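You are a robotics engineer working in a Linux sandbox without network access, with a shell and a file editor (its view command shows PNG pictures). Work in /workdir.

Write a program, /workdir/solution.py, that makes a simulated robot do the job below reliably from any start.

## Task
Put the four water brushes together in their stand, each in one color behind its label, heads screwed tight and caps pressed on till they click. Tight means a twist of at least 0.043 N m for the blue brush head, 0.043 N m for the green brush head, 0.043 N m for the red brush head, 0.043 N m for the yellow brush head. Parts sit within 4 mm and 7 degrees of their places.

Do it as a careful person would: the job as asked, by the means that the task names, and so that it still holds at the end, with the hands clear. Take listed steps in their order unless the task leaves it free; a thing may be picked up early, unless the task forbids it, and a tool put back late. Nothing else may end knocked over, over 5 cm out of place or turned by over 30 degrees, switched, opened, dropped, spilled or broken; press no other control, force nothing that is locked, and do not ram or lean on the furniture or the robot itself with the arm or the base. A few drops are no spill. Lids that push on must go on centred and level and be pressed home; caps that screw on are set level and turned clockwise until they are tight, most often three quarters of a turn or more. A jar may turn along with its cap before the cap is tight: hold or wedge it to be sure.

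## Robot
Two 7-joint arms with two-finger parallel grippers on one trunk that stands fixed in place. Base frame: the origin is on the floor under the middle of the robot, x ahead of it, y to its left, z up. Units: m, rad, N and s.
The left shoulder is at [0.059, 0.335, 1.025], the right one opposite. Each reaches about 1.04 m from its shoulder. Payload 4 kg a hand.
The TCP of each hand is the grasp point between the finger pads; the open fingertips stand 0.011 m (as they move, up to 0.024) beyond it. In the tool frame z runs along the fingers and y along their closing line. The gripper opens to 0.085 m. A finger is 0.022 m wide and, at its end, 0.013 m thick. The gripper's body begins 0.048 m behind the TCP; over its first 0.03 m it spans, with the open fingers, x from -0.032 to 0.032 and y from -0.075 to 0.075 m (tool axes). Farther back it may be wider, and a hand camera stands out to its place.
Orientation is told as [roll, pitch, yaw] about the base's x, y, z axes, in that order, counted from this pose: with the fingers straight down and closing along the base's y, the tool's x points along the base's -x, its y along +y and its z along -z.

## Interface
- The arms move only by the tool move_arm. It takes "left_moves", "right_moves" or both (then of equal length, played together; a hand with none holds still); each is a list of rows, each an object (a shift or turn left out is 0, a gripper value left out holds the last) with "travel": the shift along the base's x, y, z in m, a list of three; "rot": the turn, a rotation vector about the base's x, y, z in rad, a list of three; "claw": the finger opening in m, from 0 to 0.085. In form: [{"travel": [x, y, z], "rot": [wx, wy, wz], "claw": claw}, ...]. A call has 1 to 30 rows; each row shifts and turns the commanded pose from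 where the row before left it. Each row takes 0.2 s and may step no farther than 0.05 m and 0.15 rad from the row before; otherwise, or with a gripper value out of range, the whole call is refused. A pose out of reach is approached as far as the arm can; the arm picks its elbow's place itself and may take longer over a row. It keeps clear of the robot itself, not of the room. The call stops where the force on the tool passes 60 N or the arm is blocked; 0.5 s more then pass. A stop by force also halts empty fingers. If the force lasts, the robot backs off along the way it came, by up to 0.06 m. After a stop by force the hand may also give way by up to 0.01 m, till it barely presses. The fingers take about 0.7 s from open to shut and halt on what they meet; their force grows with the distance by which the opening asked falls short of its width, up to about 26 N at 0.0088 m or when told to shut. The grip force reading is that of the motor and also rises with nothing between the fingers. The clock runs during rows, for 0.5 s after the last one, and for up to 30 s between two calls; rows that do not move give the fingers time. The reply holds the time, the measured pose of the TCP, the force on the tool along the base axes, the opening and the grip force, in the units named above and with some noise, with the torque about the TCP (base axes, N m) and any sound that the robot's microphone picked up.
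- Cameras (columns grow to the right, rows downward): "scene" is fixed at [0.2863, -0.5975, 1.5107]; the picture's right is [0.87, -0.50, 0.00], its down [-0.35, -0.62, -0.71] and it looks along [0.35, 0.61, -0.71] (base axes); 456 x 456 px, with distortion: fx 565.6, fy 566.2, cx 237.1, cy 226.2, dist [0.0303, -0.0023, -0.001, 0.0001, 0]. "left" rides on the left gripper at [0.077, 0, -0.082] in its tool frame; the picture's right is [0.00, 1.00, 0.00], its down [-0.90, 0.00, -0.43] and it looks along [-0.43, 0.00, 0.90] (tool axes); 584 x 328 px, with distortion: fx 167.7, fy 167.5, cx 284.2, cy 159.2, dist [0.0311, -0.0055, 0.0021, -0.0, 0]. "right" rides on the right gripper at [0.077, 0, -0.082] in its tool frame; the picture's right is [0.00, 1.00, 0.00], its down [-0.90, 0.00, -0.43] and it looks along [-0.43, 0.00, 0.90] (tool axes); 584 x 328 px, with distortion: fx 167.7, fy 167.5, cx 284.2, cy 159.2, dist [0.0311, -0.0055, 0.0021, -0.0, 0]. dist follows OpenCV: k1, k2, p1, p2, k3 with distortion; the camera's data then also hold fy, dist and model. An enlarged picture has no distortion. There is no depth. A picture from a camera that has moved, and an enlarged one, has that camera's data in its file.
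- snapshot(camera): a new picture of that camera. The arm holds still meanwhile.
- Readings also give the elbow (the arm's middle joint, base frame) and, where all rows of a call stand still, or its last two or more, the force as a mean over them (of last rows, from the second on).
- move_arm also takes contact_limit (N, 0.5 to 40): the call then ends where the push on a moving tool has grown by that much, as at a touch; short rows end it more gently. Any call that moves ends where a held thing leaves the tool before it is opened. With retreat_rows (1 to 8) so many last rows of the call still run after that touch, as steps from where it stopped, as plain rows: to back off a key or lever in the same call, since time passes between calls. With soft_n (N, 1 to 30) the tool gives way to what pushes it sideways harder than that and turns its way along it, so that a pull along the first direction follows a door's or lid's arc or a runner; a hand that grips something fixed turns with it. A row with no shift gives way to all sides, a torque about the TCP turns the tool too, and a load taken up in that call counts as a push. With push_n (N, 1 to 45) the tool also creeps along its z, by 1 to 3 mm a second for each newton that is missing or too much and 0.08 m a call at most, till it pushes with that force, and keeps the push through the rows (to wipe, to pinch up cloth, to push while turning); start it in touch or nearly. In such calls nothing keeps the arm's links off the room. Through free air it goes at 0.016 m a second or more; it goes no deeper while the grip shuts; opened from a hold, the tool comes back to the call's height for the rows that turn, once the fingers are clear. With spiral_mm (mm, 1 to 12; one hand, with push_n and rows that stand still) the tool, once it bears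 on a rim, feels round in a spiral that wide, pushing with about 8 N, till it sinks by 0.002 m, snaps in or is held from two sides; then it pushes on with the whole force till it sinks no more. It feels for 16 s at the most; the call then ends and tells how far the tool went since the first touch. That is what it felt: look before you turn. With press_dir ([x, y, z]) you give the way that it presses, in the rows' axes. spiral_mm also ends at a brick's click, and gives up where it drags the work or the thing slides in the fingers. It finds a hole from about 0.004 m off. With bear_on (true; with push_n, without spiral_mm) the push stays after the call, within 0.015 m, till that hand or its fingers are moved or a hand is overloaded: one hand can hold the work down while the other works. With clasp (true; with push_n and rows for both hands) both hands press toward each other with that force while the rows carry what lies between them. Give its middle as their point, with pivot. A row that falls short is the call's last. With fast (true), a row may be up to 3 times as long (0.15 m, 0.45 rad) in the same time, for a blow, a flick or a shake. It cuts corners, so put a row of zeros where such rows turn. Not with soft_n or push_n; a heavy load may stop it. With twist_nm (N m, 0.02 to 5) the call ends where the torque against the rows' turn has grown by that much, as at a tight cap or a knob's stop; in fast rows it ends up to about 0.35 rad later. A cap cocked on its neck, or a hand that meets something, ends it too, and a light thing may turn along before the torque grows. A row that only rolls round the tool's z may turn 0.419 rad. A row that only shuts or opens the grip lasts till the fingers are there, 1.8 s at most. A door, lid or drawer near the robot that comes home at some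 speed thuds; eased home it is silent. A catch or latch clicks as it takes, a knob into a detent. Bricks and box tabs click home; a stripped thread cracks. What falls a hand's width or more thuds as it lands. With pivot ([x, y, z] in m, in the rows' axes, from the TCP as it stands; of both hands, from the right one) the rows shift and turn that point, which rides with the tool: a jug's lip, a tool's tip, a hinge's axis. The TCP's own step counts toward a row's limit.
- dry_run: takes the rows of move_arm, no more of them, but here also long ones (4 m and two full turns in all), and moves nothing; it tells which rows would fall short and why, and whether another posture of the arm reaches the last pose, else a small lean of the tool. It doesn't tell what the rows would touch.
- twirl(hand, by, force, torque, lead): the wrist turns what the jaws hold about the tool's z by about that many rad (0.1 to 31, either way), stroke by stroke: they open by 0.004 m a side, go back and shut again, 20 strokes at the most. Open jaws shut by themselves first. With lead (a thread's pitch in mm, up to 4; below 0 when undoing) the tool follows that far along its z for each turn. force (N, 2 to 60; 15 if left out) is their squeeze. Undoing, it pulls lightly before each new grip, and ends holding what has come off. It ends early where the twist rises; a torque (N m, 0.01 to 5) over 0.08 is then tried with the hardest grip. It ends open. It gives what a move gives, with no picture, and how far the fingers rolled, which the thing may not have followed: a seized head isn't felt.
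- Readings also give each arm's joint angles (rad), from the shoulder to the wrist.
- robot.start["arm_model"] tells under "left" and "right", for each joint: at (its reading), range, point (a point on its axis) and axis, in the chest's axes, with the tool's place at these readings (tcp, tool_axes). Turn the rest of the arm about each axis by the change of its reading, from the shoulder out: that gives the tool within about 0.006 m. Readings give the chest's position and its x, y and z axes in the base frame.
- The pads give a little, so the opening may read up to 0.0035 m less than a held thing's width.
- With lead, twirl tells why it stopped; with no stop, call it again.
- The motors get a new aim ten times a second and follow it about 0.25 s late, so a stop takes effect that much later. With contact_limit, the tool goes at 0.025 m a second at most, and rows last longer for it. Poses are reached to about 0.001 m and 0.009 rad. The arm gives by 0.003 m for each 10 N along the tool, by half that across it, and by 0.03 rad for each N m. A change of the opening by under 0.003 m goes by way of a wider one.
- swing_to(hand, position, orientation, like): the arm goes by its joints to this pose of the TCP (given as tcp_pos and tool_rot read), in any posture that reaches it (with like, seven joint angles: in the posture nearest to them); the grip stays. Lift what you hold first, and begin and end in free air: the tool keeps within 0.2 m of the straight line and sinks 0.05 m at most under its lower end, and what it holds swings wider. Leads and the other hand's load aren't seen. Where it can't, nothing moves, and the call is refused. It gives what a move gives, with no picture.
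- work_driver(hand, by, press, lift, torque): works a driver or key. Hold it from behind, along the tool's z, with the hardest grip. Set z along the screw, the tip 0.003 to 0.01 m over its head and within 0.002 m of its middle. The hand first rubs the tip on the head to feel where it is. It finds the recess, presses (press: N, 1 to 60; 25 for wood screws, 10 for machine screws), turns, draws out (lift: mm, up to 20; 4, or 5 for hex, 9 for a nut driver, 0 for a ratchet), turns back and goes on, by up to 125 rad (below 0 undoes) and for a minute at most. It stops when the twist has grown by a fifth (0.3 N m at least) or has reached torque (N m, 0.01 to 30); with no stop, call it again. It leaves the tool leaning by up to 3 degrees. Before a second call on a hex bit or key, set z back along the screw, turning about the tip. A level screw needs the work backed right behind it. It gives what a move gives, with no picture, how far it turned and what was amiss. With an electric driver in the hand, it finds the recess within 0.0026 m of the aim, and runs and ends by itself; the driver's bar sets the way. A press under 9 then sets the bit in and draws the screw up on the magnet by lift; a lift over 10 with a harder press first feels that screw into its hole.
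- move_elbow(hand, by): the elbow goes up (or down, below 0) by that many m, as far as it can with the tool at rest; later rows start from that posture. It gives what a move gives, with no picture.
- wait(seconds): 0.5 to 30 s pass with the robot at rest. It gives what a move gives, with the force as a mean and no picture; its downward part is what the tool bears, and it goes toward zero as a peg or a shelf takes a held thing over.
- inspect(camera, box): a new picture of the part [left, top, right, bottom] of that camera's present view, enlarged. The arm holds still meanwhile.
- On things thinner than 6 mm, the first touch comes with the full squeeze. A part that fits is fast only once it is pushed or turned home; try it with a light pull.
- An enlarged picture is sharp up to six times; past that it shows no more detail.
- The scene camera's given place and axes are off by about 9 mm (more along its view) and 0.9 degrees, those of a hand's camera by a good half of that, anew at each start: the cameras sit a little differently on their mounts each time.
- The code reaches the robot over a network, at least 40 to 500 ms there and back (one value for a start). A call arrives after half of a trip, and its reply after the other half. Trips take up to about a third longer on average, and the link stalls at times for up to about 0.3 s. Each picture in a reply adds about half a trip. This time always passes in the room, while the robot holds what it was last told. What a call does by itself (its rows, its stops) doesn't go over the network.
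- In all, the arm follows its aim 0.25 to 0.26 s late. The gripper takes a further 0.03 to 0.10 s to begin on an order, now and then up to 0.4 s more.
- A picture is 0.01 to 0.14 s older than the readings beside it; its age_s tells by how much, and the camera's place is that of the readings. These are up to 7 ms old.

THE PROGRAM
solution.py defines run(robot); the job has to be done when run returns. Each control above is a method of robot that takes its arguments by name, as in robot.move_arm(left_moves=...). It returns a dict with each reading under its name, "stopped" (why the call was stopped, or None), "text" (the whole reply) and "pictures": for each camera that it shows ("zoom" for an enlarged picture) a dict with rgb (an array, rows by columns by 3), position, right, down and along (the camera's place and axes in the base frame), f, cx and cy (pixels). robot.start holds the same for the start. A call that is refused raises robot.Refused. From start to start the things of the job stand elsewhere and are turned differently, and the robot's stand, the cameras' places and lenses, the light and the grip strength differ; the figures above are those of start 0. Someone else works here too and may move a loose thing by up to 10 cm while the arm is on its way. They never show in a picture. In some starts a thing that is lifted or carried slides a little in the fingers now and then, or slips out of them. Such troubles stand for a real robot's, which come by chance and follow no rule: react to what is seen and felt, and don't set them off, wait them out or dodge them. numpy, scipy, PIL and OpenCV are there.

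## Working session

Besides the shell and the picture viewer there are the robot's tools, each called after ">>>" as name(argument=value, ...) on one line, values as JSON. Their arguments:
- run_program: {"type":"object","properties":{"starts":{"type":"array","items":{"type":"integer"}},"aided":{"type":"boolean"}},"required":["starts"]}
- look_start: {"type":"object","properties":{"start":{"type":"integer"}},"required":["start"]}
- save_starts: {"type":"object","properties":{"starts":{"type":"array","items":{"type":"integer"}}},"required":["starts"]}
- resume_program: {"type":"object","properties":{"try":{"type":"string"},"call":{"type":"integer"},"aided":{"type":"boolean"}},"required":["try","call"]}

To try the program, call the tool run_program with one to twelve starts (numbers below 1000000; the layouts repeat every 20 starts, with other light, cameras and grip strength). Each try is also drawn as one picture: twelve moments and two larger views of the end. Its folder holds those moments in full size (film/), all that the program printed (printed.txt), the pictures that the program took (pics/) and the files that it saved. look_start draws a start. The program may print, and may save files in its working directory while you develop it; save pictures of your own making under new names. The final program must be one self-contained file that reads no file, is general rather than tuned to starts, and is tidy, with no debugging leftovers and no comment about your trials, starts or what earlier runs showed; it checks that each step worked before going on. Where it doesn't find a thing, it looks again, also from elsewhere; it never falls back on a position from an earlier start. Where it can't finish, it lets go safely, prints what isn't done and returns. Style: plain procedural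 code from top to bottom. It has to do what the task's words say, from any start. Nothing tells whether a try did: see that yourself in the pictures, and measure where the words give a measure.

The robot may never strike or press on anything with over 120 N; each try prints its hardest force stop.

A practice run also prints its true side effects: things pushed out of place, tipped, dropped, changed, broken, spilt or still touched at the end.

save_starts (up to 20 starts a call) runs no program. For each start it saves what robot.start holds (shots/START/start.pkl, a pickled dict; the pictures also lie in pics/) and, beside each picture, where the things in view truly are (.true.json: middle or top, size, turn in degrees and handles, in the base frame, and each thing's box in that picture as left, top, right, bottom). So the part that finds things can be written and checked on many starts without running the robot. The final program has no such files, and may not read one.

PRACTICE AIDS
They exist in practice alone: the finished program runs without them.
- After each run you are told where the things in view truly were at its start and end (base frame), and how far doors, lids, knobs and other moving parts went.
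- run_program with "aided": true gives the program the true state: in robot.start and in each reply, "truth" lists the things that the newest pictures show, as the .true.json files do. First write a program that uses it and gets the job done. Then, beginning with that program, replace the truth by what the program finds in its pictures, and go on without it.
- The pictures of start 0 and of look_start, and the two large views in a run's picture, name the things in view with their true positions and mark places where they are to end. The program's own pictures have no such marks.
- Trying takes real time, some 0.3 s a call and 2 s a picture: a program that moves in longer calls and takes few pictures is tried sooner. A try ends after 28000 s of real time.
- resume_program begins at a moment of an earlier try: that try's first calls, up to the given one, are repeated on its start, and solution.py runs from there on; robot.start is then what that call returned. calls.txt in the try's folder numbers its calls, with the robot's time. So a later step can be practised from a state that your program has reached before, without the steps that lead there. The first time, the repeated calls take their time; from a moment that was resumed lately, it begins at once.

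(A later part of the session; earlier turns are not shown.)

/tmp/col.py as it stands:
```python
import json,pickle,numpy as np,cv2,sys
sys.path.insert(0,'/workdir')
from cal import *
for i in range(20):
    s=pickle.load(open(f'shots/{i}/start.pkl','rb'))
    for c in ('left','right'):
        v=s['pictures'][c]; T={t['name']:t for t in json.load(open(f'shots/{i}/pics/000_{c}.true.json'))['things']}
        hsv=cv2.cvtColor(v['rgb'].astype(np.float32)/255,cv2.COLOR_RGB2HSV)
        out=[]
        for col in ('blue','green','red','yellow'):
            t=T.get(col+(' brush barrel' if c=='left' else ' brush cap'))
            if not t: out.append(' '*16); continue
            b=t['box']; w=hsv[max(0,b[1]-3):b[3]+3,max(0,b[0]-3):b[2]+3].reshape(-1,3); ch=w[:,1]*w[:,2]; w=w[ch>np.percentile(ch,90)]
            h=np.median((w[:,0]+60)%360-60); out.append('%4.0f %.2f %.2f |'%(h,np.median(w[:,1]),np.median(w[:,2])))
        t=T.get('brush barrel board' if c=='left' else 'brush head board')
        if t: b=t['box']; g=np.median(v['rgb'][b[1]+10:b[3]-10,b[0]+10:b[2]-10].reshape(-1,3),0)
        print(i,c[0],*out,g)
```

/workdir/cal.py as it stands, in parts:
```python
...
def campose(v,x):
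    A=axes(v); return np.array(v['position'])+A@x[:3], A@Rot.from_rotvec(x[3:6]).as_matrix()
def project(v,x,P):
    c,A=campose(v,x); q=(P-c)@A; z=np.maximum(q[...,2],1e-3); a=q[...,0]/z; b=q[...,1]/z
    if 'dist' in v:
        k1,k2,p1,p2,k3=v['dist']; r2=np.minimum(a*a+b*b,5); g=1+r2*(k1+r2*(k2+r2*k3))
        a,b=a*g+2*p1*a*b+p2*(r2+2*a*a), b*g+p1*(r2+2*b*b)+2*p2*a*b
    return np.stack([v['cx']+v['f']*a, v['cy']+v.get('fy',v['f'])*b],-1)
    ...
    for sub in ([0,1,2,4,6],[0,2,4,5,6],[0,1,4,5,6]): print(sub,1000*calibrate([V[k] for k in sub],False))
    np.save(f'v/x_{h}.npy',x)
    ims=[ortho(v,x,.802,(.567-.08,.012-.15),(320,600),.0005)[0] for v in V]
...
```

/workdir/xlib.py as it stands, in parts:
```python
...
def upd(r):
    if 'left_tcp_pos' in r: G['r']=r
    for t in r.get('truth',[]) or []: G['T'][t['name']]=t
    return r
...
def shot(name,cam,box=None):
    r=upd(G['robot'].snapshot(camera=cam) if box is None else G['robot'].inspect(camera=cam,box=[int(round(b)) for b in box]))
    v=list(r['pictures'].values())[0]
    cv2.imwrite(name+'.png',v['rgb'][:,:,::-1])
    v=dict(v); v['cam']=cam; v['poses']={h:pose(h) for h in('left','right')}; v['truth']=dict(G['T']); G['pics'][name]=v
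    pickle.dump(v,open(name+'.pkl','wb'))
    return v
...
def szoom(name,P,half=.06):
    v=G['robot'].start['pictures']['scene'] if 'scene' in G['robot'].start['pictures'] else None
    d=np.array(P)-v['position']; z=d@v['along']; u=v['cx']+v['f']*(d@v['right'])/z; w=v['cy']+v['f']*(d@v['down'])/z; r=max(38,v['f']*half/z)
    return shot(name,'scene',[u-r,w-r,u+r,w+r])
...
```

View /workdir/v/a.png

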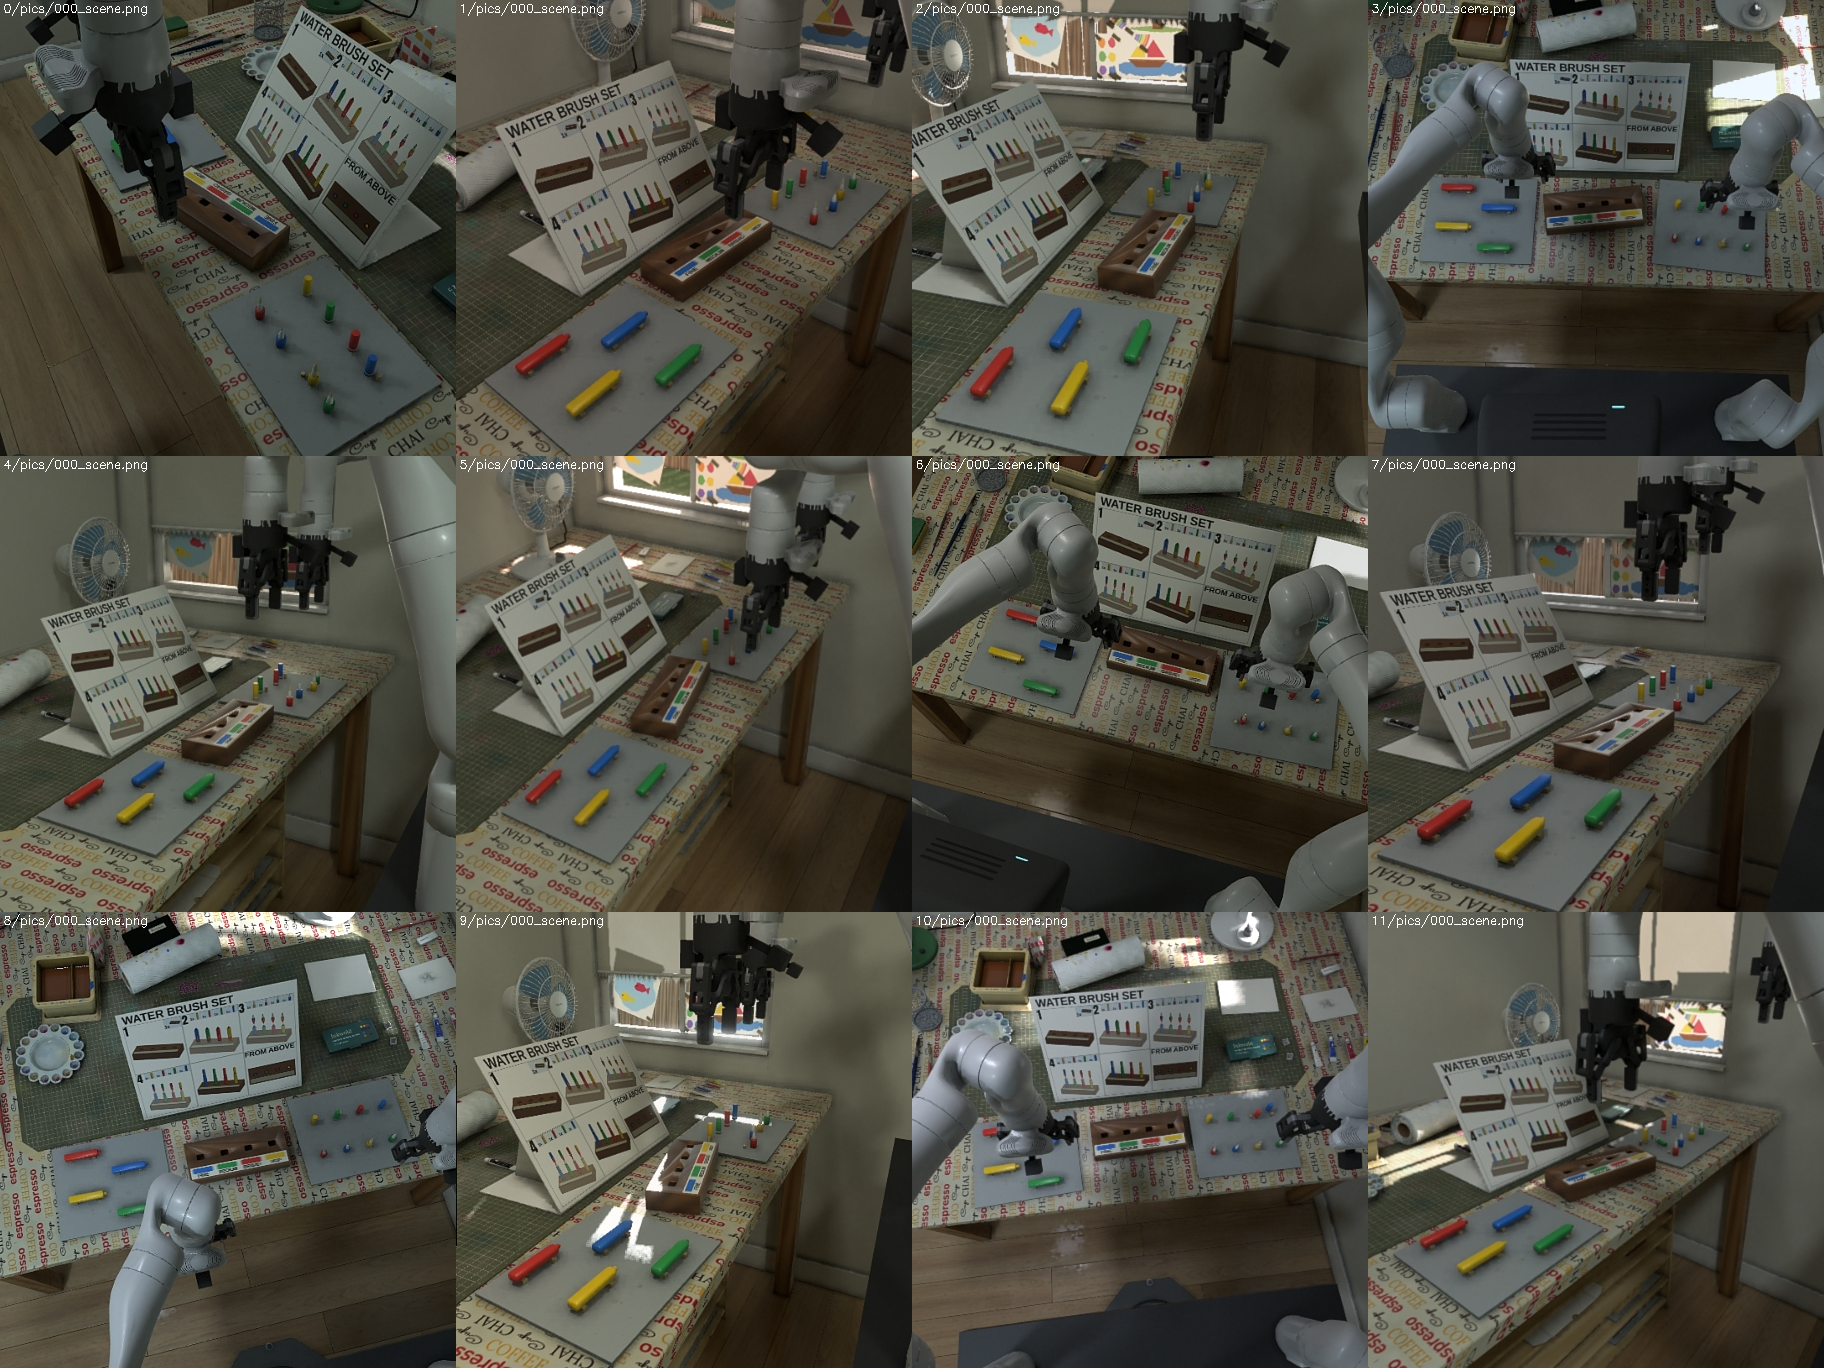

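```bash
cd /workdir; python - <<'E'
import pickle,numpy as np
np.set_printoptions(precision=4,suppress=True,linewidth=200)
for n in ('s0','hover','held','over','st0'):
    v=pickle.load(open(f'runs/011_start4/{n}.pkl','rb'))
    p,R=v['poses'][v['cam']]
    print(n,{k:x for k,x in v.items() if k not in('rgb','poses','truth','right','down','along','position')},v['rgb'].shape)
    print(R.T@(np.array(v['position'])-p),[R.T@np.array(v[k]) for k in('right','down','along')]); print(repr(v['position']),repr(v['right']))
for i in range(6):
    s=pickle.load(open(f'shots/{i}/start.pkl','rb'))
    for h in('left','right'):
        v=s['pictures'][h]; print(i,h,np.array(v['position'])-s[h+'_tcp_pos'],v['along'],v['f'],v['fy'],v['cx'],v['cy'],v['dist'])
print([k for k in s if k not in('pictures',)]); print(s['arm_model']['right'])
E
ls runs/011_start4/pics | head; cat runs/011_start4/calls.txt | head -5
```

```text
s0 {'f': 167.7, 'cx': 284.2, 'cy': 159.2, 'fy': 167.5, 'dist': array([ 0.0311, -0.0055,  0.0021, -0.    ,  0.    ]), 'model': 'radial', 'age_s': 0.02, 'cam': 'right'} (328, 584, 3)
[ 0.0772 -0.0007 -0.0816] [array([ 0.0011,  1.    , -0.0002]), array([-0.9025,  0.0008, -0.4305]), array([-0.4305,  0.0007,  0.9025])]
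array([ 0.5607, -0.0984,  0.9946]) array([ 1.    , -0.0012,  0.0004])
hover {'f': 834.4, 'cx': 295.4, 'cy': 65.7, 'age_s': 0.016, 'cam': 'right'} (327, 584, 3)
[ 0.0765  0.0002 -0.0816] [array([ 0.0013,  1.    , -0.0029]), array([-0.9026, -0.0002, -0.4304]), array([-0.4304,  0.0032,  0.9026])]
array([ 0.5641, -0.271 ,  0.9902]) array([ 0.0028, -1.    ,  0.0004])
held {'f': 631.8, 'cx': 292.7, 'cy': -1.5, 'age_s': 0.033, 'cam': 'right'} (327, 584, 3)
[ 0.0765  0.0004 -0.0819] [array([ 0.    ,  1.    , -0.0012]), array([-0.903 , -0.0004, -0.4297]), array([-0.4297,  0.001 ,  0.903 ])]
array([ 0.5653, -0.2704,  0.9011]) array([-0.004 , -1.    ,  0.0011])
over {'f': 847.9, 'cx': 290.5, 'cy': 16.3, 'age_s': 0.04, 'cam': 'right'} (327, 584, 3)
[ 0.0766 -0.0013 -0.0811] [array([-0.0005,  1.    ,  0.0005]), array([-0.903 , -0.0003, -0.4296]), array([-0.4296, -0.0007,  0.903 ])]
array([0.5596, 0.1403, 1.0353]) array([ 0.9945,  0.1047, -0.0016])
st0 {'f': 982.4, 'cx': 293.1, 'cy': 24.8, 'age_s': 0.037, 'cam': 'left'} (327, 584, 3)
[ 0.0771 -0.0008 -0.0828] [array([-0.0001,  1.    , -0.0012]), array([-0.9025, -0.0006, -0.4306]), array([-0.4306,  0.0011,  0.9025])]
array([0.5651, 0.3152, 0.9054]) array([ 1.    , -0.0028, -0.0005])
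0 left [-0.0771 -0.001   0.0822] [ 0.431  -0.0002 -0.9024] 167.7 167.5 284.2 159.2 [ 0.0311 -0.0055  0.0021 -0.      0.    ]
0 right [-0.0764 -0.0002  0.0816] [ 0.4307 -0.0005 -0.9025] 167.7 167.5 284.2 159.2 [ 0.0311 -0.0055  0.0021 -0.      0.    ]
1 left [-0.077   0.      0.0814] [ 0.43   -0.0016 -0.9029] 167.7 167.5 284.2 159.2 [ 0.0311 -0.0055  0.0021 -0.      0.    ]
1 right [-0.0765  0.0006  0.0813] [ 0.4304 -0.0014 -0.9026] 167.7 167.5 284.2 159.2 [ 0.0311 -0.0055  0.0021 -0.      0.    ]
2 left [-0.0761 -0.0001  0.0818] [ 0.4298 -0.0008 -0.903 ] 167.7 167.5 284.2 159.2 [ 0.0311 -0.0055  0.0021 -0.      0.    ]
2 right [-0.0774  0.0007  0.0815] [ 0.4307 -0.0003 -0.9025] 167.7 167.5 284.2 159.2 [ 0.0311 -0.0055  0.0021 -0.      0.    ]
3 left [-0.076  -0.0006  0.082 ] [ 0.429  -0.0011 -0.9033] 167.7 167.5 284.2 159.2 [ 0.0311 -0.0055  0.0021 -0.      0.    ]
3 right [-0.0762  0.0001  0.0814] [ 0.4297 -0.0006 -0.903 ] 167.7 167.5 284.2 159.2 [ 0.0311 -0.0055  0.0021 -0.      0.    ]
4 left [-0.0775  0.0011  0.0821] [ 0.4305 -0.0006 -0.9026] 167.7 167.5 284.2 159.2 [ 0.0311 -0.0055  0.0021 -0.      0.    ]
4 right [-0.0775 -0.0001  0.0816] [ 0.4306 -0.0004 -0.9026] 167.7 167.5 284.2 159.2 [ 0.0311 -0.0055  0.0021 -0.      0.    ]
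5 left [-0.0765 -0.001   0.0823] [ 0.4304 -0.0007 -0.9026] 167.7 167.5 284.2 159.2 [ 0.0311 -0.0055  0.0021 -0.      0.    ]
5 right [-0.0762  0.0005  0.0818] [ 0.4317 -0.001  -0.902 ] 167.7 167.5 284.2 159.2 [ 0.0311 -0.0055  0.0021 -0.      0.    ]
['stopped', 'text', 'time', 'left_tcp_pos', 'left_tool_rot', 'left_wrist_force', 'left_wrist_torque', 'left_width', 'left_finger_force', 'left_joint angles', 'left_elbow', 'right_tcp_pos', 'right_tool_rot', 'right_wrist_force', 'right_wrist_torque', 'right_width', 'right_finger_force', 'right_joint angles', 'right_elbow', 'chest position', 'chest axes', 'arm_model']
{'at': [-0.45099, 0.56584, -1.13045, 1.46782, 0.5126, 1.42855, 2.45114], 'range': [[-3.05433, 3.05433], [-2.19911, 2.19911], [-3.05433, 3.05433], [0.03491, 2.53073], [-3.05433, 3.05433], [-2.04204, 2.04204], [-3.05433, 3.05433]], 'point': [[0.06, -0.33, -0.1284], [0.0577, -0.3348, 0.0], [0.1564, -0.3897, 0.1776], [0.2547, -0.4343, 0.3583], [0.4107, -0.2985, 0.3321], [0.4916, -0.2317, 0.3172], [0.4917, -0.2315, 0.1497]], 'axis': [[0.0, 0.0, 1.0], [0.4359, 0.9, 0.0], [-0.4825, 0.2337, -0.8441], [-0.5014, 0.7165, 0.485], [-0.764, -0.6297, 0.1405], [-0.6361, 0.7716, -0.0007], [-0.0014, -0.0002, 1.0]], 'slides': [False, False, False, False, False, False, False], 'tcp': [0.4919, -0.2315, 0.0077], 'tool_axes': [[-1.0, 0.001, -0.0014], [0.001, 1.0, 0.0002], [0.0014, 0.0002, -1.0]]}
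074_right.json
074_right.png
079_zoom.json
079_zoom.png
089_zoom.json
089_zoom.png
093_zoom.json
093_zoom.png
102_zoom.json
102_zoom.png
1 3.2 s move_arm
2 9.9 s move_arm
3 12.2 s move_arm
4 14.0 s move_arm
5 14.2 s inspect
```

```bash
cd /workdir; sed -i "s/if not t: out/if not t or 'box' not in t: out/; s/if t: b=/if t and 'box' in t: b=/" /tmp/col.py; python /tmp/col.py 2>/dev/null; python - <<'E'
import cv2,numpy as np
fs=['runs/004_start4/blue_e.png','runs/004_start4/blue_d.png','runs/005_start4/head0.png','runs/011_start4/over.png','runs/011_start4/held.png','runs/003_start4/cal_left_1.png']
rows=[]
for f in fs:
    im=cv2.imread(f)[:327]; hsv=cv2.cvtColor(cv2.GaussianBlur(im,(0,0),.7),cv2.COLOR_BGR2HSV)
    h=hsv.copy(); h[...,1:]=255
    rows.append(np.hstack([im,cv2.cvtColor(h,cv2.COLOR_HSV2BGR),cv2.applyColorMap(hsv[...,1],cv2.COLORMAP_JET)]))
cv2.imwrite('v/a.png',np.vstack(rows))
E
```

```text
0 l  215 0.73 0.51 |  133 0.63 0.42 |    4 0.76 0.56 |   48 0.85 0.64 | [ 99. 103.  98.]
0 r  215 0.64 0.29 |  128 0.55 0.27 |    6 0.69 0.36 |   47 0.72 0.38 | [81. 82. 76.]
1 l  215 0.72 0.43 |  131 0.62 0.36 |                    47 0.86 0.55 | [85. 86. 80.]
1 r  216 0.61 0.35 |  127 0.54 0.30 |    5 0.71 0.40 |   46 0.72 0.45 | [89. 89. 83.]
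2 l  215 0.74 0.59 |  135 0.63 0.49 |    4 0.72 0.61 |   51 0.83 0.70 | [109. 119. 115.]
2 r  213 0.74 0.33 |  130 0.61 0.31 |    5 0.76 0.39 |   47 0.79 0.42 | [75. 77. 71.]
3 l  216 0.75 0.52 |  135 0.64 0.40 |    3 0.76 0.53 |   49 0.84 0.60 | [94. 99. 98.]
3 r  216 0.72 0.31 |  132 0.58 0.27 |    5 0.72 0.37 |   47 0.73 0.41 | [70. 72. 69.]
4 l  215 0.73 0.46 |  132 0.63 0.37 |    4 0.76 0.51 |   49 0.84 0.57 | [88. 93. 86.]
4 r  214 0.68 0.28 |  127 0.61 0.27 |    6 0.77 0.37 |   48 0.81 0.46 | [79. 81. 73.]
5 l  215 0.71 0.49 |  134 0.62 0.43 |                    50 0.81 0.63 | [92. 99. 93.]
5 r  212 0.69 0.25 |  131 0.68 0.18 |    6 0.76 0.24 |   50 0.80 0.28 | [61. 66. 61.]
6 l  214 0.69 0.51 |  130 0.60 0.42 |    4 0.76 0.58 |   48 0.85 0.67 | [104. 106.  98.]
6 r  214 0.72 0.32 |  132 0.62 0.31 |    4 0.74 0.40 |   48 0.78 0.46 | [75. 78. 73.]
7 l  215 0.71 0.52 |  132 0.62 0.42 |    4 0.75 0.56 |   47 0.85 0.65 | [103. 105.  99.]
7 r  217 0.57 0.38 |  130 0.58 0.31 |    5 0.73 0.40 |   46 0.74 0.50 | [82. 83. 78.]
8 l  216 0.69 0.52 |  134 0.60 0.44 |                    48 0.77 0.65 | [ 99. 105. 100.]
8 r  214 0.76 0.31 |  136 0.67 0.19 |    3 0.67 0.26 |                  [68. 76. 77.]
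9 l  214 0.70 0.53 |  131 0.62 0.44 |    4 0.75 0.58 |   49 0.84 0.67 | [108. 112. 103.]
9 r  214 0.56 0.44 |  133 0.55 0.36 |    5 0.67 0.44 |   53 0.68 0.46 | [ 90. 100.  94.]
10 l  216 0.74 0.65 |  138 0.62 0.50 |    2 0.72 0.65 |   50 0.81 0.73 | [115. 124. 126.]
10 r  216 0.72 0.34 |  136 0.56 0.27 |    2 0.69 0.35 |   48 0.67 0.38 | [81. 85. 85.]
11 l  216 0.73 0.59 |  136 0.62 0.46 |    3 0.64 0.51 |   50 0.78 0.66 | [103. 111. 110.]
11 r  216 0.71 0.33 |  136 0.55 0.27 |    3 0.69 0.28 |   49 0.68 0.29 | [71. 76. 76.]
12 l  213 0.73 0.48 |  130 0.63 0.41 |    5 0.78 0.55 |   48 0.88 0.63 | [ 98. 101.  91.]
12 r  213 0.69 0.31 |  129 0.56 0.29 |    6 0.71 0.36 |   49 0.75 0.42 | [72. 76. 69.]
13 l  217 0.74 0.60 |  138 0.63 0.49 |    2 0.69 0.57 |   51 0.79 0.68 | [72. 76. 69.]
13 r  216 0.72 0.45 |  132 0.58 0.40 |    4 0.73 0.48 |   47 0.76 0.60 | [95. 98. 94.]
14 l  216 0.75 0.49 |  139 0.64 0.38 |    2 0.68 0.45 |   52 0.76 0.54 | [82. 92. 93.]
14 r  215 0.74 0.40 |  141 0.59 0.26 |    1 0.62 0.33 |   55 0.63 0.36 | [72. 82. 84.]
15 l  214 0.73 0.49 |  133 0.62 0.40 |    5 0.74 0.49 |   50 0.83 0.60 | [ 93. 100.  93.]
15 r                   125 0.51 0.25 |    7 0.70 0.30 |   47 0.70 0.38 | [85. 87. 79.]
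16 l  215 0.72 0.51 |  133 0.62 0.41 |    4 0.74 0.54 |   48 0.83 0.62 | [ 97. 102.  97.]
16 r  214 0.75 0.32 |  138 0.64 0.24 |    3 0.67 0.27 |   54 0.67 0.35 | [64. 73. 72.]
17 l  215 0.79 0.70 |  140 0.69 0.54 |    3 0.68 0.62 |   57 0.80 0.69 | [111. 134. 136.]
17 r  214 0.72 0.42 |  132 0.58 0.38 |    5 0.72 0.46 |   50 0.72 0.54 | [ 95. 100.  93.]
18 l  215 0.73 0.50 |  136 0.62 0.40 |    3 0.70 0.49 |   52 0.80 0.58 | [ 90. 100.  97.]
18 r  213 0.69 0.30 |  127 0.55 0.26 |    6 0.73 0.40 |   47 0.72 0.36 | [78. 80. 73.]
19 l  214 0.70 0.53 |  130 0.61 0.45 |    5 0.76 0.60 |   48 0.85 0.69 | [78. 80. 73.]
19 r  212 0.63 0.36 |  123 0.44 0.37 |    6 0.69 0.46 |   45 0.54 0.54 | [81. 82. 71.]
```

View /workdir/v/a.png

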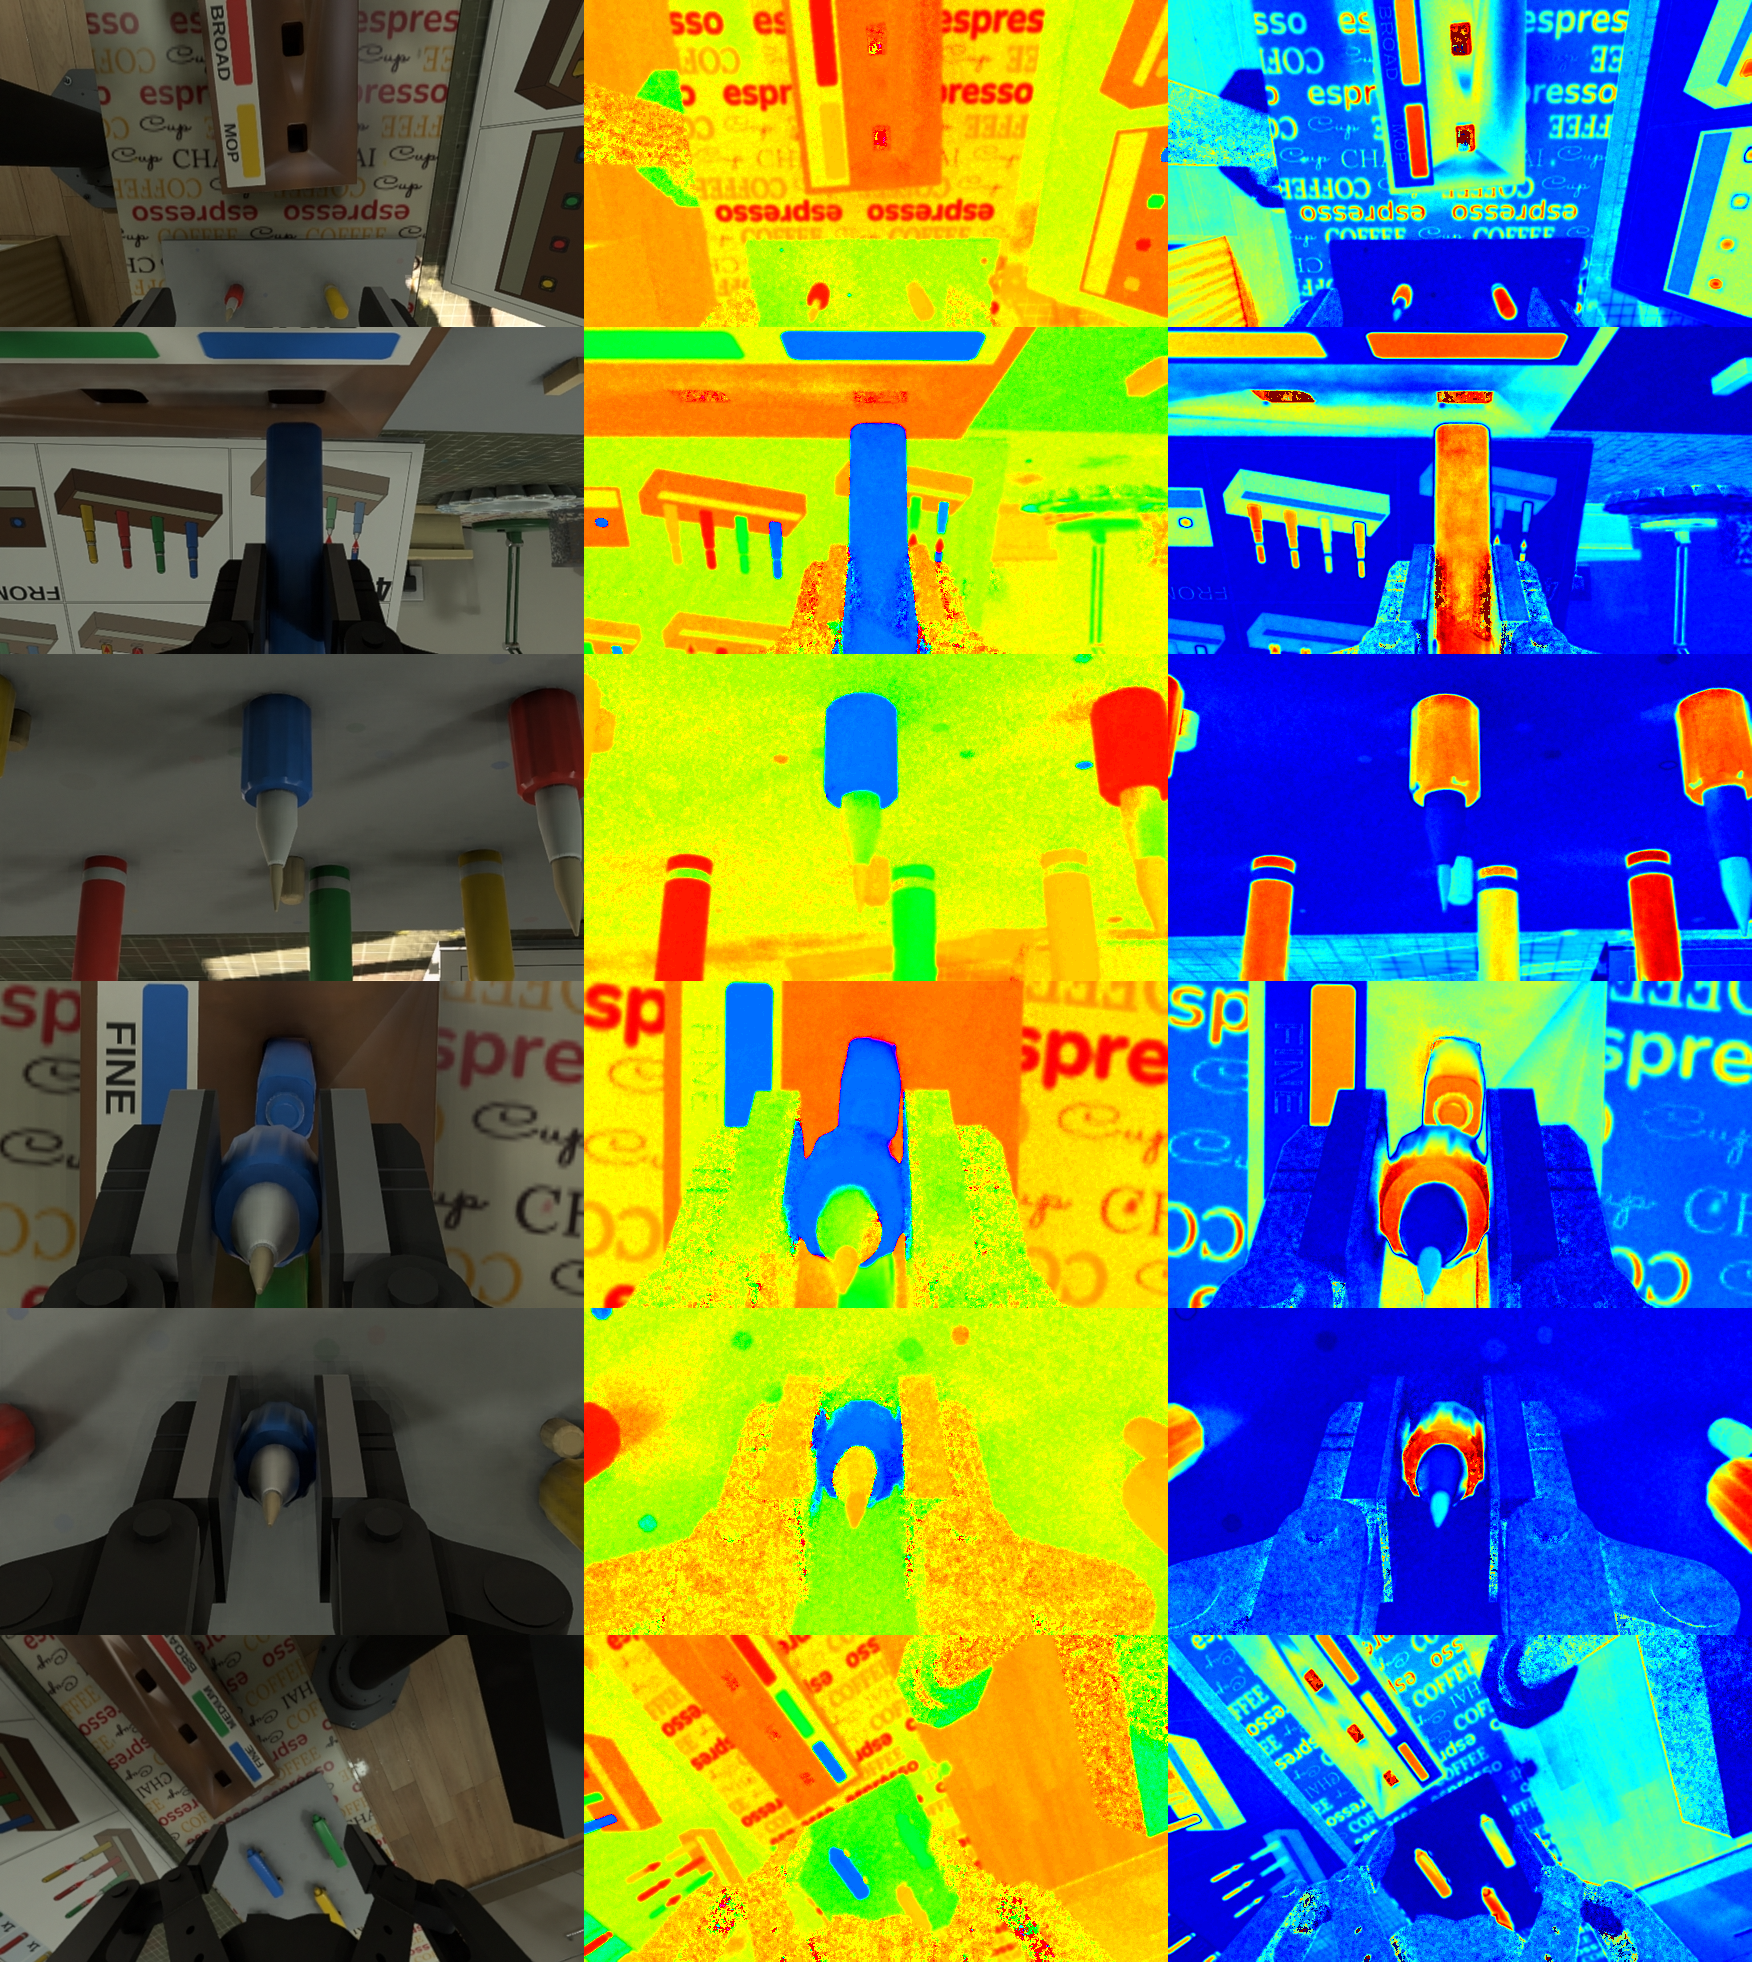

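```bash
cd /workdir; cat > /tmp/geo.py <<'E'
import pickle,numpy as np,cv2,sys
sys.path.insert(0,'/workdir')
from cal import *
X={h:np.load(f'v/x_{h}.npy') for h in('left','right')}
def side(f,P,half=(16,40),res=.05,up=np.array([0,0,1.])):
    v=pickle.load(open(f,'rb')); x=X[v['cam']]; c,A=campose(v,x); d=np.array(P)-c; print(f,np.linalg.norm(d),d)
    e=np.cross(d,up); e/=np.linalg.norm(e)
    a,b=np.meshgrid(np.arange(-half[0],half[0],res),-np.arange(-half[1],half[1],res))
    uv=project(v,x,np.array(P)+.001*(a[...,None]*e+b[...,None]*up)).astype(np.float32)
    im=cv2.remap(v['rgb'],uv[...,0],uv[...,1],cv2.INTER_CUBIC); im=(255*(im/255.)**.7).astype(np.uint8)
    for k in range(-half[1],half[1],2):
        y=int((half[1]-k)/res); cv2.line(im,(0,y),(25 if k%10==0 else 12,y),(255,255,255)); cv2.putText(im,'%d'%(P[2]*1000+k),(28,y+4),0,.4,(255,255,255))
    for k in range(-half[0],half[0],2):
        xx=int((half[0]+k)/res); im[::10,xx]=255
    return im
ims=[side('runs/005_start4/neck.pkl',[.5655,.1035,.86]),side('runs/008_start4/c0.pkl',[.5655,.1035,.87]),side('runs/008_start4/c2.pkl',[.5655,.1035,.91])]
cv2.imwrite('v/a.png',np.hstack(ims)[...,::-1])
E
python /tmp/geo.py
```

```text
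runs/005_start4/neck.pkl 0.20095547568984015 [ 0.1958 -0.0434 -0.0125]
runs/008_start4/c0.pkl 0.2004588446518 [ 0.1956 -0.0436 -0.0025]
runs/008_start4/c2.pkl 0.20394542319983897 [ 0.1956 -0.0436  0.0376]
```

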